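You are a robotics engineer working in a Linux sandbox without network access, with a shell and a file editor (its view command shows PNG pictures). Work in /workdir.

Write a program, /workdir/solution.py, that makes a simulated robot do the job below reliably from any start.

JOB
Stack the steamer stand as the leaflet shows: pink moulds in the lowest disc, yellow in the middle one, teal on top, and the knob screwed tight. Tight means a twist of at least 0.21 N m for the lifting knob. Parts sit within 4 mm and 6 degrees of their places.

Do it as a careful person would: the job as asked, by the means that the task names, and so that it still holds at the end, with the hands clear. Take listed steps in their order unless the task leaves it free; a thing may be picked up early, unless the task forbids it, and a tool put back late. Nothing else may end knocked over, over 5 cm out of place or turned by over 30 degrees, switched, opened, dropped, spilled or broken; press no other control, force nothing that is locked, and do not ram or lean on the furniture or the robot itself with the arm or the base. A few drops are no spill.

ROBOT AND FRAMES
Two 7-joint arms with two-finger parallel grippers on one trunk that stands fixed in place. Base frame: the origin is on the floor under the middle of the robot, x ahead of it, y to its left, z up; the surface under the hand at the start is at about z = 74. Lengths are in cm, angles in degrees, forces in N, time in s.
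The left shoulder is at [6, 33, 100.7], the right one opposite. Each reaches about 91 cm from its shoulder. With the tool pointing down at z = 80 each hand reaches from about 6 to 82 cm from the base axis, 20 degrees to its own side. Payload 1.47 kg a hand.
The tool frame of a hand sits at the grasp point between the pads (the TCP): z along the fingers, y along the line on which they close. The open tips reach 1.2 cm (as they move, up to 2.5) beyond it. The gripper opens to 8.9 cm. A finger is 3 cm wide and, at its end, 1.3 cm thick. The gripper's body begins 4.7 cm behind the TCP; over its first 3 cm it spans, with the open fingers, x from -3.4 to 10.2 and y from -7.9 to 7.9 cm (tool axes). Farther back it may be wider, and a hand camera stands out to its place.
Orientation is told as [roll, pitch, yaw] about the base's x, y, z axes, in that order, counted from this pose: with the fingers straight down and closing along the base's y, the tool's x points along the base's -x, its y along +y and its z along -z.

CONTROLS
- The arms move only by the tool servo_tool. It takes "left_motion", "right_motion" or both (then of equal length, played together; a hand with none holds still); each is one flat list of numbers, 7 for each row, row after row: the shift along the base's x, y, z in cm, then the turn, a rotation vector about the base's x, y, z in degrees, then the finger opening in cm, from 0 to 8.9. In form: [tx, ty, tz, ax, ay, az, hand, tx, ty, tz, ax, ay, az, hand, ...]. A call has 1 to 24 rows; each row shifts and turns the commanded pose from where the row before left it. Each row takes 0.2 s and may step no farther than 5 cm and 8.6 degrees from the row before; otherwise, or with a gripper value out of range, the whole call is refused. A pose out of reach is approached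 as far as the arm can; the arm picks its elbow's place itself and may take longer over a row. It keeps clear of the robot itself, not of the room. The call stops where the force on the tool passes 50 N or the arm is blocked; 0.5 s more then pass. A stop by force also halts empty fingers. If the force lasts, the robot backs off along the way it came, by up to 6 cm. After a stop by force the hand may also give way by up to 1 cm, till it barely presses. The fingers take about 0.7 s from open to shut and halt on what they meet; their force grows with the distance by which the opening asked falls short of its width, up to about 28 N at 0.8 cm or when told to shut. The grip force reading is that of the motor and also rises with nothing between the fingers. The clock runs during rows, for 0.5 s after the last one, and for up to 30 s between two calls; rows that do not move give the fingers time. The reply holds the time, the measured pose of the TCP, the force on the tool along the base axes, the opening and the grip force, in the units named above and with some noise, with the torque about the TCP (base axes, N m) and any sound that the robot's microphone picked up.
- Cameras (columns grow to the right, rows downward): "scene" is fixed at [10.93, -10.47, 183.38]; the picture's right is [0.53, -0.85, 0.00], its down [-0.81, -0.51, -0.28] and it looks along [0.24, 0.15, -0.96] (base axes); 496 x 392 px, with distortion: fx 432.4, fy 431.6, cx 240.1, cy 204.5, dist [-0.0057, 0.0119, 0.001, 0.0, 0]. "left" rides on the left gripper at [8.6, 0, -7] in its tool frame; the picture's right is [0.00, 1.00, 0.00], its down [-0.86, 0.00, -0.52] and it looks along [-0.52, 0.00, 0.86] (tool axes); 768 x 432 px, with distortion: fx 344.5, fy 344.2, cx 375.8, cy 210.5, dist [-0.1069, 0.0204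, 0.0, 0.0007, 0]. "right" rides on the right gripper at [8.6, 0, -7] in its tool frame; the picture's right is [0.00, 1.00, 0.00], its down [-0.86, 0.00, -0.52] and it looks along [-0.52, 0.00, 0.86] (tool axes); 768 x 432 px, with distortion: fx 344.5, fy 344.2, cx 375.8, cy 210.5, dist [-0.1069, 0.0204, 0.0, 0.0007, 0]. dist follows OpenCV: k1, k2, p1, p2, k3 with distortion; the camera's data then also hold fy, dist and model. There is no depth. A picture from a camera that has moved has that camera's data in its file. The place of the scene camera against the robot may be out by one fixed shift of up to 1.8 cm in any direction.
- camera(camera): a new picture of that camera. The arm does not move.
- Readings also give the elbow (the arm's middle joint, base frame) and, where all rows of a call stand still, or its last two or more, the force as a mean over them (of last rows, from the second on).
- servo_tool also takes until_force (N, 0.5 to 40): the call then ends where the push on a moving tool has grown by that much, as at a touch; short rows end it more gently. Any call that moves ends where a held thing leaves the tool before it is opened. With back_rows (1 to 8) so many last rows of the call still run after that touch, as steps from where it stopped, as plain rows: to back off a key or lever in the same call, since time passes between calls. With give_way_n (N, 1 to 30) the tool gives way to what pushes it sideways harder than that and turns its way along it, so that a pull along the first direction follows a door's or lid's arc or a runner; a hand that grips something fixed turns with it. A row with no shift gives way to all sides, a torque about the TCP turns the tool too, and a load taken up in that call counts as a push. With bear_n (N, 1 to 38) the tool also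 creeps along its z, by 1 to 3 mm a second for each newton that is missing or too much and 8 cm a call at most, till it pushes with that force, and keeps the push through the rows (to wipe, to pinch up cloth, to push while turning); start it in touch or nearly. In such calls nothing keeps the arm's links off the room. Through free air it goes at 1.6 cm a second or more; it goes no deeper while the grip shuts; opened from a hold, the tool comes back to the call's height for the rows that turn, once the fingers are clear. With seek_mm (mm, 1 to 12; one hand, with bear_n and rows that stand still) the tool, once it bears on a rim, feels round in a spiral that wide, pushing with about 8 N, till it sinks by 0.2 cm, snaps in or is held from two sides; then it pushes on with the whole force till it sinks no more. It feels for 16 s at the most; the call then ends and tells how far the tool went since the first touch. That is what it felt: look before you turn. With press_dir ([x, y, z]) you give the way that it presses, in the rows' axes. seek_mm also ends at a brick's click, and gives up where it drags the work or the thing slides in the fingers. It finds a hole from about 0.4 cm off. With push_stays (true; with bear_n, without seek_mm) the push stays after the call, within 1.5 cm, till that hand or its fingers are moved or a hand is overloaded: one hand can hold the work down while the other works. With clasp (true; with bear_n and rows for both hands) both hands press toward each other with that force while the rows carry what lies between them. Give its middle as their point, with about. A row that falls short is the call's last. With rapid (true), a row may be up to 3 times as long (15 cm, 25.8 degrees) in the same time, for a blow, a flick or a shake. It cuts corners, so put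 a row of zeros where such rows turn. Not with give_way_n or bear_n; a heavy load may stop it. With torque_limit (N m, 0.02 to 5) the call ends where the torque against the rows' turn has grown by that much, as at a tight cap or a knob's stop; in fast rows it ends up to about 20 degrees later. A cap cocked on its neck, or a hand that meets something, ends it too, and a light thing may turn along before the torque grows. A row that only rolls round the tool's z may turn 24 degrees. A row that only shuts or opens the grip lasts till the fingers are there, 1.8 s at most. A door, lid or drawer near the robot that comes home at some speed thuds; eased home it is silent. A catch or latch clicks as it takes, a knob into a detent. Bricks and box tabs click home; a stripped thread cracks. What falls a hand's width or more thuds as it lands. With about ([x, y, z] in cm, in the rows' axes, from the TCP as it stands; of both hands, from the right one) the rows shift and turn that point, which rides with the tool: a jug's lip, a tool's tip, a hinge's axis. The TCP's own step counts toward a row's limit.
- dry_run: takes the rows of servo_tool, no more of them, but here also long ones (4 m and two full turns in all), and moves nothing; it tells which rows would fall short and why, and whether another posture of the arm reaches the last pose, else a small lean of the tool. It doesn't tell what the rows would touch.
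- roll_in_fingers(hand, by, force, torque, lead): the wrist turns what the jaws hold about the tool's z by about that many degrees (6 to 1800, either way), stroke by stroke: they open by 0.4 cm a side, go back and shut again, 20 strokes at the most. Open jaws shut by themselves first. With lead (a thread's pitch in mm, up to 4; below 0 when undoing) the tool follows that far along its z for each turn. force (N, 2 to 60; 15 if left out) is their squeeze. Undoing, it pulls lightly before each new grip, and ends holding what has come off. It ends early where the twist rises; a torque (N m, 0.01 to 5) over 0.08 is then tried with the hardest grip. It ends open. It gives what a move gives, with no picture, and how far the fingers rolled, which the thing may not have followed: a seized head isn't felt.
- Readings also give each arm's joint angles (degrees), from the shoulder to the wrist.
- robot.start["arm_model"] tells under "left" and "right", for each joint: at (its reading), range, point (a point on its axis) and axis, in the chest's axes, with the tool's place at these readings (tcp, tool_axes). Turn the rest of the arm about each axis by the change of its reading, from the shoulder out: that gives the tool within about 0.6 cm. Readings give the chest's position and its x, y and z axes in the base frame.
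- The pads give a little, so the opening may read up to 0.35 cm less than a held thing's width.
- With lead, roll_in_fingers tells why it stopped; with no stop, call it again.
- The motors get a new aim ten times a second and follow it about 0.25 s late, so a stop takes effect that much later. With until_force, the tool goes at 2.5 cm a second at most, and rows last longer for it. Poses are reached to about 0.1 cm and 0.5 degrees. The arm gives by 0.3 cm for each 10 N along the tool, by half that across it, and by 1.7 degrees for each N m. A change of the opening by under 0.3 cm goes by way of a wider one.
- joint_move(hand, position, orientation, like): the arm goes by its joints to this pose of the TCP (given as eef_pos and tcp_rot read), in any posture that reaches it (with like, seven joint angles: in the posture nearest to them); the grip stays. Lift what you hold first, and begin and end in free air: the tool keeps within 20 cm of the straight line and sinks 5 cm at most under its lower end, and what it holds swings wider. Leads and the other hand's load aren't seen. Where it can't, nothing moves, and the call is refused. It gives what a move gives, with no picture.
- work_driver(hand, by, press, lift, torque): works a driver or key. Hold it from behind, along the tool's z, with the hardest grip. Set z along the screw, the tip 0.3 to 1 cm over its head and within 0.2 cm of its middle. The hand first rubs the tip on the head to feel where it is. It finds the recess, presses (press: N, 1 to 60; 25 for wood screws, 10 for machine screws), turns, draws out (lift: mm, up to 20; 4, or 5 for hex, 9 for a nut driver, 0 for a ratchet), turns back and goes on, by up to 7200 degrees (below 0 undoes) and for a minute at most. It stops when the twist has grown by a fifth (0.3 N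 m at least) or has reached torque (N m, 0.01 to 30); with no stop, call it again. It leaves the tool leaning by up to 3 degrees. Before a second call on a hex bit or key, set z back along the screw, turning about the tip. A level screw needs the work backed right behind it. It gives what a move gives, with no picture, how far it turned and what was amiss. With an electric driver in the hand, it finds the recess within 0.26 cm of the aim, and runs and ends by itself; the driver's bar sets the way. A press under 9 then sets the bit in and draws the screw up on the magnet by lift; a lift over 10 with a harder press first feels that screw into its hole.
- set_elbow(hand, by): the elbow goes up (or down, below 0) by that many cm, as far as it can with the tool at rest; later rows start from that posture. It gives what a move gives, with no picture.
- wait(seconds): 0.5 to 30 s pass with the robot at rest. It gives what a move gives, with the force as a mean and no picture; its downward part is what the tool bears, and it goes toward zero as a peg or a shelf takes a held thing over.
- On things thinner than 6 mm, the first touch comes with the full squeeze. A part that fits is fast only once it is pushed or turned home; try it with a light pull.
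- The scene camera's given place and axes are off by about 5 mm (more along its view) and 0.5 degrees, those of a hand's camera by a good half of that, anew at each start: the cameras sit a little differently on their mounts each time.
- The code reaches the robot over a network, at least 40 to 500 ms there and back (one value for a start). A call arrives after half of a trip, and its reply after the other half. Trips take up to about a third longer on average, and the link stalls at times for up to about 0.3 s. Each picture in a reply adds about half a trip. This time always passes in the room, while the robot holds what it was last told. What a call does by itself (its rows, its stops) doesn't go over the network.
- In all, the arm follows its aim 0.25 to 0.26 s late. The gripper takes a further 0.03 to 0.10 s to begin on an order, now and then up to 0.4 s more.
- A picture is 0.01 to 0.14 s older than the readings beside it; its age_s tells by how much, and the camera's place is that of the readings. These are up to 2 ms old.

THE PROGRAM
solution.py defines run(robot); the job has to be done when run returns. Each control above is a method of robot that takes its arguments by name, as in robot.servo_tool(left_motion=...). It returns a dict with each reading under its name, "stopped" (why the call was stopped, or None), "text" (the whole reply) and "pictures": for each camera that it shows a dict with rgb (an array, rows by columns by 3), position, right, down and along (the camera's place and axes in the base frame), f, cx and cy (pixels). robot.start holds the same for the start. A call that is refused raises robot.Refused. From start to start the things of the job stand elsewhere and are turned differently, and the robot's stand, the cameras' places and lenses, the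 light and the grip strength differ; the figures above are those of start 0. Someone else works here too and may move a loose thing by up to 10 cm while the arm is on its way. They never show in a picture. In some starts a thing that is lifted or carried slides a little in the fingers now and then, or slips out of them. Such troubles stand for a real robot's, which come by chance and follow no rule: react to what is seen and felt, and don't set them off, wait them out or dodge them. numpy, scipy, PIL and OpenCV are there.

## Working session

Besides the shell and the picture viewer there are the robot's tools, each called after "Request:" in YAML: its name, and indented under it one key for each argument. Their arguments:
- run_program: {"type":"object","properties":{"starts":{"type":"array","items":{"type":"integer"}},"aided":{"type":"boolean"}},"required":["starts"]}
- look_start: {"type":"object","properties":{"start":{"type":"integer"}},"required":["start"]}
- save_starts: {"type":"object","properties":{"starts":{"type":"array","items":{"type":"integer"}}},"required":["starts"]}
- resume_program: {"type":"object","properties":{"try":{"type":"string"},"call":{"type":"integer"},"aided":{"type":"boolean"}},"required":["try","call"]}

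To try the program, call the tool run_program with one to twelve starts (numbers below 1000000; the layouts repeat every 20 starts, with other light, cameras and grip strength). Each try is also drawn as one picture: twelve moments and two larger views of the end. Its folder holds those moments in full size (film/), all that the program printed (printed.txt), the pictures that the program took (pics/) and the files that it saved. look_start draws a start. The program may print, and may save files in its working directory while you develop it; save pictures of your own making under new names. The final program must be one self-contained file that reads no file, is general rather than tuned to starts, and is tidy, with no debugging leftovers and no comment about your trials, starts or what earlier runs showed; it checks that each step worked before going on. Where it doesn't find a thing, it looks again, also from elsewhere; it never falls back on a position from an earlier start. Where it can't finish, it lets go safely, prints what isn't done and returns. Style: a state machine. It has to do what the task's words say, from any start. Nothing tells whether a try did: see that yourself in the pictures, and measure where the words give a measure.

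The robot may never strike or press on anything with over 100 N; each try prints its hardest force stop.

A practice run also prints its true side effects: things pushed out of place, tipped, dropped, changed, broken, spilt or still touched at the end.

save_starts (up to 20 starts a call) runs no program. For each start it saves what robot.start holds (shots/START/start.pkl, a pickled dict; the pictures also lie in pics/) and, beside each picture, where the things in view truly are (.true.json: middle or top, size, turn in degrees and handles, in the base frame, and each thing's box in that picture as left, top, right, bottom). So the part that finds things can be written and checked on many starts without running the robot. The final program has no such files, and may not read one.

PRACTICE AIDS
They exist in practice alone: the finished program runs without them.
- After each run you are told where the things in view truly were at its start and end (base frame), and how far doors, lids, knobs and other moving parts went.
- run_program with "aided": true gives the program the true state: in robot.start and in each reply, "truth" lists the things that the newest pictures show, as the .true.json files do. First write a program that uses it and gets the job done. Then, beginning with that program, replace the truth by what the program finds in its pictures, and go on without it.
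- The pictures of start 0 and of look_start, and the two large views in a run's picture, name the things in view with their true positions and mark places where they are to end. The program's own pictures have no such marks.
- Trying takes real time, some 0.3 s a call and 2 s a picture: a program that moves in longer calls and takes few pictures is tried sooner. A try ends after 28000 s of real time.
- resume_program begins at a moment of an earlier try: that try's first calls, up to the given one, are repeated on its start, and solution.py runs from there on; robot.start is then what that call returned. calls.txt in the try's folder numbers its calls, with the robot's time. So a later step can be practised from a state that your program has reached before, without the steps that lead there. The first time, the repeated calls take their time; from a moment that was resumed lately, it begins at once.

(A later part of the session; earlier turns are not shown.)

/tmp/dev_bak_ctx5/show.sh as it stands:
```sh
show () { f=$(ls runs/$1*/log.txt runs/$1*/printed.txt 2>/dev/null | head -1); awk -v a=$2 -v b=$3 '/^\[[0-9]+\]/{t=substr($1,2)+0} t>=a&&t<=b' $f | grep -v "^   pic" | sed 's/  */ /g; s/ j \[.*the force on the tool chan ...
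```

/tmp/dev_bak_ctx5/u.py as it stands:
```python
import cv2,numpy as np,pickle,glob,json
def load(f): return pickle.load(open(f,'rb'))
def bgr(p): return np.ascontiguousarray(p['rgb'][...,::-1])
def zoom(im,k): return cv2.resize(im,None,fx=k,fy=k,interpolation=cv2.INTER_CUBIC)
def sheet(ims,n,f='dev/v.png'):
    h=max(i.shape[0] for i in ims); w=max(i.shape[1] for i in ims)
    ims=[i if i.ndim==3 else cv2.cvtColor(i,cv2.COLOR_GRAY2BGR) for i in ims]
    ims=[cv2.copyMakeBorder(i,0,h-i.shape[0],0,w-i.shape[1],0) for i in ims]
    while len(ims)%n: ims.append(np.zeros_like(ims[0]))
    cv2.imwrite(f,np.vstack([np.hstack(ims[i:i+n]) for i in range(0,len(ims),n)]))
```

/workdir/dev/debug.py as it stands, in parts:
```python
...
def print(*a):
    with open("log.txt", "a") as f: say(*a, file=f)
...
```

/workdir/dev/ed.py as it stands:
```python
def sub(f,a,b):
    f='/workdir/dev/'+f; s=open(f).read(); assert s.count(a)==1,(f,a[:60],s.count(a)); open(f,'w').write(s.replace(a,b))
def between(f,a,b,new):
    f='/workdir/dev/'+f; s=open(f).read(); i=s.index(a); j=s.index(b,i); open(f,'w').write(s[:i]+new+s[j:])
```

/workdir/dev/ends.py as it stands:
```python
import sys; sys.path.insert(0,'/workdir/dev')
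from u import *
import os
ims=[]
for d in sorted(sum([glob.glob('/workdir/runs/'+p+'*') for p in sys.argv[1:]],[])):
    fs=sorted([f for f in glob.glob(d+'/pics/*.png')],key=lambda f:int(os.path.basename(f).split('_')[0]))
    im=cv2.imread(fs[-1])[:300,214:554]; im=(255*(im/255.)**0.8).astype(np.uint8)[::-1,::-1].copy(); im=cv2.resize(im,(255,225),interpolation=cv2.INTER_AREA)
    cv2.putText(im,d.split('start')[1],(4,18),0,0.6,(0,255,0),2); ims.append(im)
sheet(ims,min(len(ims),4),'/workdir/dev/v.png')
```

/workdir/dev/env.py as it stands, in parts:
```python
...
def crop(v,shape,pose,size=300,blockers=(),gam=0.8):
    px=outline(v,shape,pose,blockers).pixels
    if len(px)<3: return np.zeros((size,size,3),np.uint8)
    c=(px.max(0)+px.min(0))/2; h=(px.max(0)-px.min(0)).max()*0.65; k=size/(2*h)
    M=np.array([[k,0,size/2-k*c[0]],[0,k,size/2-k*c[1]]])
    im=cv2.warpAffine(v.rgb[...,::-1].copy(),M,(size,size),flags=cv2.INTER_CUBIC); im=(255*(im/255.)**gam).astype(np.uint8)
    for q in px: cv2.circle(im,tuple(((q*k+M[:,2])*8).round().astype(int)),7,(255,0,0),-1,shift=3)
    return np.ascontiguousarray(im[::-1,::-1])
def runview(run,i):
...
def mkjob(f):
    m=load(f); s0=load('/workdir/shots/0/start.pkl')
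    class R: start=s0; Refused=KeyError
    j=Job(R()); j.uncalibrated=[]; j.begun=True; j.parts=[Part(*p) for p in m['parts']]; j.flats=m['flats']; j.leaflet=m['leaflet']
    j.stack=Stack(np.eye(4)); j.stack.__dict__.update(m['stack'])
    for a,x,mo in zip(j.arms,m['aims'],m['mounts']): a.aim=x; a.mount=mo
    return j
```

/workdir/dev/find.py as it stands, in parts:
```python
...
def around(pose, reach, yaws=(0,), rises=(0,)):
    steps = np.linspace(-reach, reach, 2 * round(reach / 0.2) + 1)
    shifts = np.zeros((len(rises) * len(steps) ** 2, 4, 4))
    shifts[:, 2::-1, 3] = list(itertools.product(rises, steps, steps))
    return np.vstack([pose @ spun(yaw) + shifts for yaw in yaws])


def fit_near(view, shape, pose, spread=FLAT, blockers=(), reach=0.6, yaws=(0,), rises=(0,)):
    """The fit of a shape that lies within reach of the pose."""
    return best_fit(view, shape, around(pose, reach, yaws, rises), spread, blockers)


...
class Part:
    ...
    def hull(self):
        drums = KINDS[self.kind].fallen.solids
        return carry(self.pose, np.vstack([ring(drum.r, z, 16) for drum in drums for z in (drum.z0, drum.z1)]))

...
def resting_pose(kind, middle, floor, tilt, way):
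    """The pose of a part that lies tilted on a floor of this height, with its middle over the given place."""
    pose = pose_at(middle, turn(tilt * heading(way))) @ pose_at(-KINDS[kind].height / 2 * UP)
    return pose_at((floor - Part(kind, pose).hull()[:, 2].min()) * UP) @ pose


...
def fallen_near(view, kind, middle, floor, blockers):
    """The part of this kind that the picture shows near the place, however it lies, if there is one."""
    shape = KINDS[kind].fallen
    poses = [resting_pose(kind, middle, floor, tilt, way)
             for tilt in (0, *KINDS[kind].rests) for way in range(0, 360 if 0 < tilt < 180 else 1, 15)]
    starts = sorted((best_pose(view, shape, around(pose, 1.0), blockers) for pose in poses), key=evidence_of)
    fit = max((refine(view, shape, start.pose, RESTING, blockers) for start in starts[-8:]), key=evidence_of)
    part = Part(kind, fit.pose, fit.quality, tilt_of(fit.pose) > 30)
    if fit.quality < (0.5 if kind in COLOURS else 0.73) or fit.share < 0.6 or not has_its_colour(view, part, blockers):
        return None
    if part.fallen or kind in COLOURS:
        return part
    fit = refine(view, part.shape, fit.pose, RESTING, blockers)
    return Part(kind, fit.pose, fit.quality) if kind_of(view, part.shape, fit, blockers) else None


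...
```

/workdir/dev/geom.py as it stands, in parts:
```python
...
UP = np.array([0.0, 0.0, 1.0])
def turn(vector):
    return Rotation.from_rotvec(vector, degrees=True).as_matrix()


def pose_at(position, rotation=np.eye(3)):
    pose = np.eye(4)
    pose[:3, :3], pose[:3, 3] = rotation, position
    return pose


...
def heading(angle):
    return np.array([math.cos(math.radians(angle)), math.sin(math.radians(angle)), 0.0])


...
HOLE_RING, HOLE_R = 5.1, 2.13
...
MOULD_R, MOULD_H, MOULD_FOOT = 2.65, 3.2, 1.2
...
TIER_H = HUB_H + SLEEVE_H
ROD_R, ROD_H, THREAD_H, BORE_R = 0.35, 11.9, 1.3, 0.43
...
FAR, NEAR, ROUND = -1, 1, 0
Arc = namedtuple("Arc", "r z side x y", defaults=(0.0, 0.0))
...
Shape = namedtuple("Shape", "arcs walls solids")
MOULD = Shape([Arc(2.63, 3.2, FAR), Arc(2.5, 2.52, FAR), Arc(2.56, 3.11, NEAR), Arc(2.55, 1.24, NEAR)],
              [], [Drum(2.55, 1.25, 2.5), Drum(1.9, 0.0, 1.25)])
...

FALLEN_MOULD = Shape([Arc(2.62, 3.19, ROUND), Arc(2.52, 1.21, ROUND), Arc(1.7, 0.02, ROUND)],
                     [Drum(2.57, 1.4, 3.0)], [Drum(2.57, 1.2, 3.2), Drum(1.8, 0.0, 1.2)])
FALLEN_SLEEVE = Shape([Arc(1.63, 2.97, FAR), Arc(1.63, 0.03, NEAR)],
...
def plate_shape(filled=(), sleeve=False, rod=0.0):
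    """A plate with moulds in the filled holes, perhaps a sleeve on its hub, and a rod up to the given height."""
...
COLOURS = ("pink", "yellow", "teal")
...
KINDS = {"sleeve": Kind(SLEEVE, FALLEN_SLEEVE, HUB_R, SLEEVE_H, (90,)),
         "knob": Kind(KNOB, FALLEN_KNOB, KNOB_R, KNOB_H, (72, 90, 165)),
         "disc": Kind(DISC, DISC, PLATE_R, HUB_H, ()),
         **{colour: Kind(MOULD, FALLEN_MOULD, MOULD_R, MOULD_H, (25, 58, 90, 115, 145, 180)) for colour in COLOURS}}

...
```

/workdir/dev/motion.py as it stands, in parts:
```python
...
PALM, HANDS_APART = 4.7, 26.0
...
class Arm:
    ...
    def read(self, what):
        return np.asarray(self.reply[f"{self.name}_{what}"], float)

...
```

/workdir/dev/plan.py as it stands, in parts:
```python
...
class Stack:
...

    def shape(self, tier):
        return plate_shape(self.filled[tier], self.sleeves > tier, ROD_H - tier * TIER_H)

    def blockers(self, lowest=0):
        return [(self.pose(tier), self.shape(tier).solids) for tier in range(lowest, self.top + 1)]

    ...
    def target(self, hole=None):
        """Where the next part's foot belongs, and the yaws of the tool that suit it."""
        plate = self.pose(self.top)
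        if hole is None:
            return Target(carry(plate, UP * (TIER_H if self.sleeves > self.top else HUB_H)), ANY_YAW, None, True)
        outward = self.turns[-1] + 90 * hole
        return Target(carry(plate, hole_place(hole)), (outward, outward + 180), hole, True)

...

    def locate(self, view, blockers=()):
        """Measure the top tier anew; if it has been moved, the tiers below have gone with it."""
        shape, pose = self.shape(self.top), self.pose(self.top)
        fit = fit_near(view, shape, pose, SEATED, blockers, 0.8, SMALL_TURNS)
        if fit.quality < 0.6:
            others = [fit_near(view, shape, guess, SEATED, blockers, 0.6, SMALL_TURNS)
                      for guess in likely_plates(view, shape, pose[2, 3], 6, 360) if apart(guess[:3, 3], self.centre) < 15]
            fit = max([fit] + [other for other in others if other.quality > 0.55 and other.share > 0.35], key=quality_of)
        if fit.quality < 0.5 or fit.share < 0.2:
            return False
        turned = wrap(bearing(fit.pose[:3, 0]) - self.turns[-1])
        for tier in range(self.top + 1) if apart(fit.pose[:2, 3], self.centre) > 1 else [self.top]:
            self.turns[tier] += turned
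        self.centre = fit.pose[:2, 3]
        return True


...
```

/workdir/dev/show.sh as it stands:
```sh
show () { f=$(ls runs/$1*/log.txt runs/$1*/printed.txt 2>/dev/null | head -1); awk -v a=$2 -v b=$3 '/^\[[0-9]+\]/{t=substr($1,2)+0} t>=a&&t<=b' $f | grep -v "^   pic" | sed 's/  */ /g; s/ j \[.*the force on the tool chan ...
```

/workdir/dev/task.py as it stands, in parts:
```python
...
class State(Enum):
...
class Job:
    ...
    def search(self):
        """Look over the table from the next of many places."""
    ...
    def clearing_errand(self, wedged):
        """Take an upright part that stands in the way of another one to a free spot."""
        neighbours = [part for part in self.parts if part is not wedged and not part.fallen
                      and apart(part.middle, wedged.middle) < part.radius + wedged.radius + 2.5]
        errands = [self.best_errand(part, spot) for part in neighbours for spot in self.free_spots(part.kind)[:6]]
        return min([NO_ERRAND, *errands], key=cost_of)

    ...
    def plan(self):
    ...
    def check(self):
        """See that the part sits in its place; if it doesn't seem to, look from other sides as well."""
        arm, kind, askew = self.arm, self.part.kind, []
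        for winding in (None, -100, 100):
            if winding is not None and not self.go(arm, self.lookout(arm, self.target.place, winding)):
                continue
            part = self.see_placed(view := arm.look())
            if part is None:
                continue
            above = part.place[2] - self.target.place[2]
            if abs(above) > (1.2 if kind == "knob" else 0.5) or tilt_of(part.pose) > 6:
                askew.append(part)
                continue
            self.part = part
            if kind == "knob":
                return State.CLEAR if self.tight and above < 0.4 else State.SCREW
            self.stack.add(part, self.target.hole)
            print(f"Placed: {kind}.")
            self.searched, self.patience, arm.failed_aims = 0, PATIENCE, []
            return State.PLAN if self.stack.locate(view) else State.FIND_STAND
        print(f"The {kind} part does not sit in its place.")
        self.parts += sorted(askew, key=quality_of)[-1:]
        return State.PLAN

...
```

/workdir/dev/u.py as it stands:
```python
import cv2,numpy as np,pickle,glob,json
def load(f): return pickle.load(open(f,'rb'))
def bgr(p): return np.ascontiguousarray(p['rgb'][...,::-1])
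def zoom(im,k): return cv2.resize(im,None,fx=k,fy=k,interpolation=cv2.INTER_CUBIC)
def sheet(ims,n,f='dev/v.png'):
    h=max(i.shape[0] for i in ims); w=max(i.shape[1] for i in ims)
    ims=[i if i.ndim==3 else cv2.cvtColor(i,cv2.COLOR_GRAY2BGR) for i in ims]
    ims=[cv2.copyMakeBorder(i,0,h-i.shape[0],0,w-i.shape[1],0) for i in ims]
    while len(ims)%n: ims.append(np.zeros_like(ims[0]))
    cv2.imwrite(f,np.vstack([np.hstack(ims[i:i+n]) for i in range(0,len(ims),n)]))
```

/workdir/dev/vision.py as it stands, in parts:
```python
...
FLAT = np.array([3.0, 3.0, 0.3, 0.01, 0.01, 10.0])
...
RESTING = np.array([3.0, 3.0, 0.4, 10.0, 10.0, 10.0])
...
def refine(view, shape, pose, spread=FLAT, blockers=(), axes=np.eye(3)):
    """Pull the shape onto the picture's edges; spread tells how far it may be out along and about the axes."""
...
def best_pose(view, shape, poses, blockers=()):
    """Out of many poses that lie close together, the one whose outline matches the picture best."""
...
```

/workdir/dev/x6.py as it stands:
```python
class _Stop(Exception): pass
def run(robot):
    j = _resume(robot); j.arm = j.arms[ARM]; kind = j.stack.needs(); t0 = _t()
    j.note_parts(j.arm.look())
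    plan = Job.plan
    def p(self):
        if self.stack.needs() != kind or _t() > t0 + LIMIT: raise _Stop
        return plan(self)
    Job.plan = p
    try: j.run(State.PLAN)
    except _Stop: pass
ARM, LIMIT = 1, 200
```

View /workdir/dev/v.png

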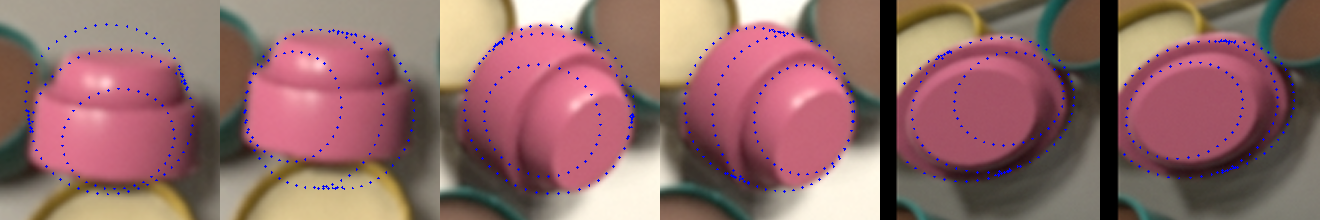

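```bash
cd /workdir/dev; cat > t19.py <<'E'
from env import *
kind='pink'; shape=KINDS[kind].fallen; ims=[]
for i in (40,50,26):
    v=runview('032_start94',i); mid=np.array([36.9,-21.1,77.4]); floor=74.2
    R=[]
    for tilt in (90,100,115,130):
      for way in range(0,360,15):
        pose=pose_at(mid,turn(tilt*heading(way)))@pose_at(-1.6*UP); s=best_pose(v,shape,around(pose,0.4)); f=refine(v,shape,s.pose,RESTING); R.append((f,s,tilt,way))
    R.sort(key=lambda r:-r[0].quality)
    for f,s,tilt,way in R[:2]:
        p=Part(kind,f.pose,f.quality,True); print(i,p.middle,f.pose[:3,2],'q %.2f n %d'%(f.quality,f.count),'start %.2f'%s.quality,tilt,way,'low %.2f'%p.hull()[:,2].min())
    ims+=[crop(v,shape,R[0][0].pose,260)]
    poses = [resting_pose(kind, mid, floor, tilt, way) for tilt in (0, *KINDS[kind].rests) for way in range(0, 360 if 0 < tilt < 180 else 1, 15)]
    starts = sorted((best_pose(v, shape, around(pose, 1.0)) for pose in poses), key=evidence_of)[::-1]
    ax=R[0][0].pose[:3,2]
    print('  near starts',[(k,round(s.quality,2),s.count) for k,s in enumerate(starts) if s.pose[:3,2]@ax>0.96],'top',[(round(s.quality,2),s.count) for s in starts[:3]])
sheet(ims,3,'v.png')
E
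python3 t19.py
```

```text
40 [ 36.92 -21.3   77.59] [-0.66 -0.4  -0.64] q 0.69 n 111 start 0.38 130 300 low 74.60
40 [ 36.92 -21.27  77.55] [-0.66 -0.4  -0.64] q 0.69 n 111 start 0.21 130 285 low 74.56
  near starts [(8, 0.3, 110), (19, 0.29, 102)] top [(0.32, 122), (0.32, 122), (0.33, 117)]
50 [ 36.97 -21.24  77.46] [-0.66 -0.42 -0.62] q 0.75 n 111 start 0.46 130 300 low 74.46
50 [ 36.92 -21.15  77.27] [-0.67 -0.41 -0.62] q 0.74 n 111 start 0.31 115 300 low 74.28
  near starts [(32, 0.3, 111)] top [(0.39, 122), (0.4, 113), (0.4, 113)]
26 [ 36.65 -21.35  77.09] [-0.64 -0.37 -0.67] q 0.76 n 113 start 0.51 130 285 low 74.12
26 [ 36.66 -21.35  77.09] [-0.64 -0.38 -0.67] q 0.75 n 113 start 0.65 130 300 low 74.13
  near starts [(0, 0.5, 117), (3, 0.47, 121), (4, 0.47, 121)] top [(0.5, 117), (0.49, 119), (0.5, 117)]
```

View /workdir/dev/v.png

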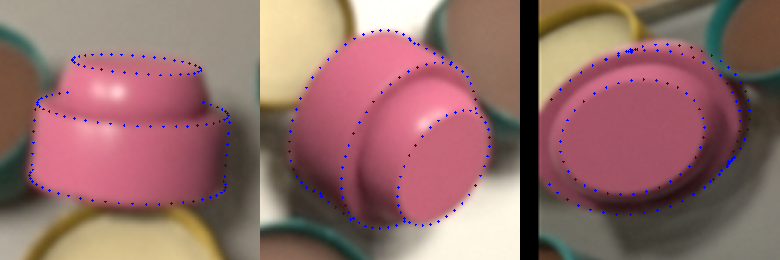

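```bash
cd /workdir/dev; python3 - <<'E'
from ed import *
sub('geom.py','(25, 58, 90, 115, 145, 180))','range(15, 181, 15))')
sub('find.py','for start in starts[-8:]','for start in starts[-16:]')
E
python3 - <<'E'
from env import *
import time
for i in (26,30,40,50,60):
    v=runview('032_start94',i); t=time.time()
    p=fallen_near(v,'pink',np.array([36.6,-21.3,76.85]),74.2,[]); print(i,p and (p.middle,p.pose[:3,2],round(p.quality,2)),'%.1f s'%(time.time()-t))
j=mkjob('/workdir/runs/032_start94/model_0588.pkl')
j.parts=[q for q in j.parts if q.kind!='pink']+[fallen_near(runview('032_start94',50),'pink',np.array([36.6,-21.3,76.85]),74.2,[])]
t=time.time(); print(j.plan(), j.errand.cost, j.errand.part and j.errand.part.kind, j.errand.lean, j.errand.pick, time.time()-t)
e=j.clearing_errand(j.parts[-1]); print(e.cost,e.part and e.part.kind,e.target and e.target.place)
E
cd ..; sed -i 's/^ARM, LIMIT = .*/ARM, LIMIT = 1, 500/' dev/x6.py; python3 dev/mkres.py runs/032_start94/model_0266.pkl dev/x6.py
```

```text
26 (array([ 36.62, -21.4 ,  77.03]), array([-0.63, -0.38, -0.68]), 0.76) 0.9 s
30 None 1.0 s
40 (array([ 36.95, -21.18,  77.43]), array([-0.66, -0.4 , -0.64]), 0.69) 0.9 s
50 (array([ 36.95, -21.21,  77.38]), array([-0.67, -0.41, -0.62]), 0.74) 0.9 s
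60 None 0.9 s
State.APPROACH 0.9724382894647756 teal 0 Choice(cost=np.float64(0.4392510718830886), aim=array([  41.8 ,  -24.91,   78.35,   -0.  ,   -0.  , -195.  ]), width=5.3) 6.386648416519165
0.9724382894647756 teal [ 69.95 -26.82  74.2 ]
1986 solution.py
```

Request:
resume_program:
  try: "032_start94"
  call: 129

```text
start 94: the program ran to its end; ended at 316 s after 28 calls; force stops 0; side effects: none; picture: runs/033_start94/film.png
truly, at the start (base frame, cm): steamer stand middle [41.7, 3.8, 81.0], turned 109.0 degrees; pink cake mould middle [33.3, 45.1, 76.0], turned -90.0 degrees; pink cake mould middle [41.5, 36.5, 76.0], turned -90.0 degrees; pink cake mould middle [31.6, -32.7, 76.0], turned -144.0 degrees; pink cake mould middle [41.5, -15.9, 76.0], turned -90.0 degrees; spacer sleeve middle [40.2, 56.7, 75.5], turned -37.0 degrees; steamer disc middle [54.0, 33.7, 75.2], turned -90.0 degrees; yellow cake mould middle [33.3, 27.9, 76.0], turned -90.0 degrees; yellow cake mould middle [41.5, 45.1, 76.0], turned -90.0 degrees; yellow cake mould middle [33.3, -24.5, 76.0], turned -90.0 degrees; yellow cake mould middle [49.4, -40.5, 75.6], turned -106.0 degrees; spacer sleeve middle [35.0, -43.9, 75.5], turned -125.0 degrees; steamer disc middle [54.0, -21.7, 75.2], turned -90.0 degrees; teal cake mould middle [33.3, 36.5, 76.0], turned -90.0 degrees; teal cake mould middle [53.5, 18.6, 75.6], turned -3.0 degrees; teal cake mould middle [34.3, -16.9, 76.0], turned 179.0 degrees
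truly, at the end (base frame, cm): steamer stand middle [41.7, 3.8, 81.0], turned 109.0 degrees; pink cake mould middle [48.2, 0.7, 77.9], turned -97.0 degrees; pink cake mould middle [39.4, -0.9, 76.7], turned -161.0 degrees; pink cake mould middle [44.0, 8.5, 76.7], turned -97.0 degrees; pink cake mould middle [37.2, 6.0, 76.7], turned 18.0 degrees; spacer sleeve middle [40.2, 56.7, 75.5], turned -37.0 degrees; steamer disc middle [54.0, 33.7, 75.2], turned -90.0 degrees; yellow cake mould middle [33.3, 27.9, 76.0], turned -90.0 degrees; yellow cake mould middle [41.5, 45.1, 76.0], turned -90.0 degrees; yellow cake mould middle [33.3, -24.5, 76.0], turned -90.0 degrees; yellow cake mould middle [49.4, -40.5, 75.6], turned -106.0 degrees; spacer sleeve middle [35.0, -43.9, 75.5], turned -125.0 degrees; steamer disc middle [54.0, -21.7, 75.2], turned -90.0 degrees; teal cake mould middle [33.4, 36.3, 76.0], turned -91.0 degrees; teal cake mould middle [53.5, 18.6, 75.6], turned -3.0 degrees; teal cake mould middle [34.3, -16.9, 76.0], turned 179.0 degrees
```

```bash
cd /workdir; source dev/show.sh; show 033_start94 0 320 130 | grep -v -E "glide|held|left \[" | head -30; python3 dev/ends.py 033
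```

```text
[264] PLAN
 errand right pink [ 41.59 -15.3 73.65] lean -10 cost 4.3 hole 1 [37.11 6.01 75.1 ] w -19 cpu 0.1
[264] APPROACH
[275] GRASP
 part pink [ 41.48 -15.99 74.37] tilt 0.0 q 0.67 misturn 0.0 open 5.07 19.4
[288] CARRY
[296] AIM
 stack True [41.69 3.7 ] [63.65] q 0.58 sh 0.87 dz 0.00 tilt 0.6
[296] SEAT
 stack True [41.71 3.73] [63.49] q 0.56 sh 0.50 dz 0.02 tilt 0.1
[310] RELEASE
[315] CHECK
Placed: pink.
 stack True [41.72 3.72] [63.46] q 0.54 sh 1.00 dz 0.06 tilt 0.9
 part pink [37.22 5.99 75.08] tilt 0.9 q 0.85 misturn 0.0 open 6.75 0.0
```

View /workdir/dev/v.png

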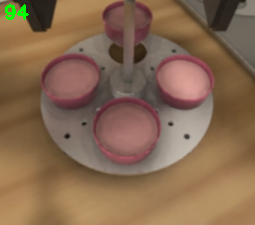

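```bash
cd /workdir/dev; cat > t20.py <<'E'
from env import *
import re,sys
BARE=Shape([Arc(HOLE_R, MOULD_FOOT, ROUND)], [], [])
rows=[]
for run in sys.argv[1:]:
    L=open(f'/workdir/runs/{run}/log.txt').read()
    for m in re.finditer(r'\] CHECK\n   pic (\d+)\nPlaced: (pink|yellow|teal|sleeve)',L):
        v=runview(run,int(m[1])); s=v.stack; new=re.search(r'hole (\d|None)',L[L.rfind('errand',0,m.start()):])[1]
        for h in range(4):
            if str(h)==new: continue
            seat=pose_at(s.target(h).place); b=s.blockers(s.top)[:0]
            others=[(s.pose(s.top),plate_shape(s.filled[-1]-{h},s.sleeves>s.top,ROD_H-s.top*TIER_H).solids[1:])]
            f=fit_near(v,MOULD,seat,FLAT,others,0.4); e=refine(v,BARE,seat,FLAT/10,others)
            rows.append((h in s.filled[-1],f.quality,f.share,np.linalg.norm((f.pose-seat)[:3,3]),e.quality,e.share,s.top))
            if run.startswith('033'): print(np.array(rows[-1]))
R=np.array(rows,float); ok=R[:,2]>0.6
for lab in (1,0):
    r=R[(R[:,0]==lab)&ok]; print('filled' if lab else 'empty',len(r),'of',(R[:,0]==lab).sum())
    for k,n in ((1,'mould q'),(3,'off'),(4,'bare q')): print('  ',n,np.percentile(r[:,k],[0,1,5,25,50,75,95,99,100]))
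    print('   flagged',((r[:,1]<0.42)&(r[:,4]>0.55)).sum())
E
python3 t20.py 033_start94 030_start6{2,5,7,8,9} 030_start7{0,1,7,8} 030_start82 032_start8{3,5,6,8}
```

```text
[1.   0.76 1.   0.14 0.23 1.   0.  ]
[1.   0.7  1.   0.23 0.33 1.   0.  ]
[1.   0.19 0.85 0.55 0.55 0.83 0.  ]
filled 328 of 363
   mould q [0.19 0.64 0.68 0.76 0.79 0.83 0.87 0.91 0.92]
   off [0.01 0.02 0.05 0.09 0.13 0.17 0.25 0.34 0.55]
   bare q [0.13 0.17 0.21 0.27 0.31 0.35 0.42 0.54 0.6 ]
   flagged 0
empty 226 of 252
   mould q [0.15 0.16 0.17 0.22 0.26 0.3  0.34 0.36 0.38]
   off [0.05 0.17 0.38 0.46 0.51 0.57 0.86 1.01 1.2 ]
   bare q [0.52 0.59 0.62 0.76 0.88 0.93 0.98 0.99 0.99]
   flagged 224
```

```bash
cd /workdir/dev; python3 - <<'E'
from ed import *
sub('plan.py','''    def shape(self, tier):
        return plate_shape(self.filled[tier], self.sleeves > tier, ROD_H - tier * TIER_H)
''','''    def shape(self, tier, without=None):
        return plate_shape(self.filled[tier] - {without}, self.sleeves > tier, ROD_H - tier * TIER_H)
''')
sub('plan.py','''    def locate(self, view, blockers=()):''','''    def note_emptied_holes(self, view):
        """Strike off the moulds of the top tier whose holes a picture plainly shows bare."""
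        for hole in list(self.filled[-1]):
            seat, others = pose_at(self.target(hole).place), [(self.pose(self.top), self.shape(self.top, hole).solids[1:])]
            fit = fit_near(view, MOULD, seat, FLAT, others, 0.4)
            if fit.quality < 0.4 and fit.share > 0.6 and refine(view, BARE_HOLE, seat, FLAT / 10, others).quality > 0.45:
                print(f"A {COLOURS[self.top]} mould has left its hole.")
                self.filled[-1].remove(hole)

    def locate(self, view, blockers=()):''')
sub('geom.py','''
FALLEN_MOULD =''','''BARE_HOLE = Shape([Arc(HOLE_R, MOULD_FOOT, ROUND)], [], [])

FALLEN_MOULD =''')
sub('task.py','''            return State.PLAN if self.stack.locate(view) else State.FIND_STAND
        print(f"The {kind} part does''','''            if not self.stack.locate(view):
                return State.FIND_STAND
            self.stack.note_emptied_holes(view)
            return State.PLAN
        print(f"The {kind} part does''')
E
cd ..
source dev/show.sh; show 032_start99 235 290 140 | grep -v -E "glide|held|stack|left \[" | head -32
```

```text
[239] AIM
[239] SEAT
[250] RELEASE
[255] CHECK
Placed: pink.
 part pink [ 53.81 -13.58 74.94] tilt 3.2 q 0.77 misturn 0.0 open 6.84 0.0
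[255] PLAN
 errand left pink [ 51.75 -37.96 75.93] lean 50 cost 2.5 hole None [40.48 38.25 73.97] w -12 cpu 0.1
 fallen pink [ 51.27 -36.71 76.81] axis [-0.3 0.78 0.55] q0.81
[255] APPROACH
The pink part is not as it was seen; looking for it again.
[263] PLAN
 errand right pink [ 51.09 -36.01 74.3 ] lean -10 cost 5.7 hole 1 [52.88 -6.41 75.1 ] w -93 cpu 0.1
[263] APPROACH
The pink part is not as it was seen; looking for it again.
 fallen pink [ 51.01 -36.98 76.36] axis [-0.19 0.8 0.57] q0.72
[274] PLAN
 errand right pink [ 51.32 -38.25 75.44] lean 50 cost 2.9 hole None [ 42.43 -17.77 74.2 ] w 73 cpu 0.1
 fallen pink [ 51.01 -36.98 76.36] axis [-0.19 0.8 0.57] q0.72
[274] APPROACH
The pink part is not as it was seen; looking for it again.
[287] PLAN
 errand right pink [ 50.91 -35.97 74.04] lean -10 cost 7.4 hole 1 [52.88 -6.41 75.1 ] w -124 cpu 0.1
[287] APPROACH
```

```bash
cd /workdir; cat dev/build.sh; wc -l dev/*.py | tail -40; ls runs | tail
```

```text
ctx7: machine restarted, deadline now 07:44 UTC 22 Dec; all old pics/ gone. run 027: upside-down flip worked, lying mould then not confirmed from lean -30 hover
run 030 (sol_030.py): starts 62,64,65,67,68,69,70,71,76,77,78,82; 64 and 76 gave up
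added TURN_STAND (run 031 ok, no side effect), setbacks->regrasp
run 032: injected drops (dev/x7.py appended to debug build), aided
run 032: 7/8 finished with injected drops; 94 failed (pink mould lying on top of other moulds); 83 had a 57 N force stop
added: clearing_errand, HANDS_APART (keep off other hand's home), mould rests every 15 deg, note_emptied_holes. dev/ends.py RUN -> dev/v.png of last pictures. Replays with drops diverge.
#!/bin/bash
cd /workdir/dev
python3 - "$1" <<'P'
import sys
parts=[open(f+'.py').read().strip('\n') for f in ['head','geom','vision','find','motion','plan','task']]
s=parts[0]+'\n\n'+'\n\n\n'.join(parts[1:])+'\n'
if sys.argv[1]=='debug': s+=open('debug.py').read()
open('/workdir/solution.py','w').write(s)
P
cd /workdir && python3 -c "import solution" && wc -l solution.py
   228 dev/plan.py
  1488 dev/sol_008.py
  1597 dev/sol_016.py
  1901 dev/sol_026.py
  1944 dev/sol_030.py
  1997 dev/sol_032.py
    15 dev/t1.py
    18 dev/t10.py
    15 dev/t11.py
    39 dev/t12.py
    16 dev/t13.py
    21 dev/t14.py
     6 dev/t15.py
    11 dev/t16.py
    18 dev/t17.py
    25 dev/t18.py
    17 dev/t19.py
     5 dev/t1b.py
    15 dev/t2.py
    20 dev/t20.py
    20 dev/t3.py
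    24 dev/t4.py
    17 dev/t5.py
    21 dev/t6.py
    14 dev/t7.py
    12 dev/t8.py
     7 dev/t9.py
   646 dev/task.py
    20 dev/thr.py
    10 dev/u.py
    35 dev/vis0.py
   204 dev/vision.py
    14 dev/x1.py
    11 dev/x2.py
    30 dev/x3.py
    12 dev/x4.py
    46 dev/x5.py
    12 dev/x6.py
    22 dev/x7.py
 12166 total
031_start76
032_start64
032_start83
032_start85
032_start86
032_start88
032_start91
032_start94
032_start99
033_start94
```

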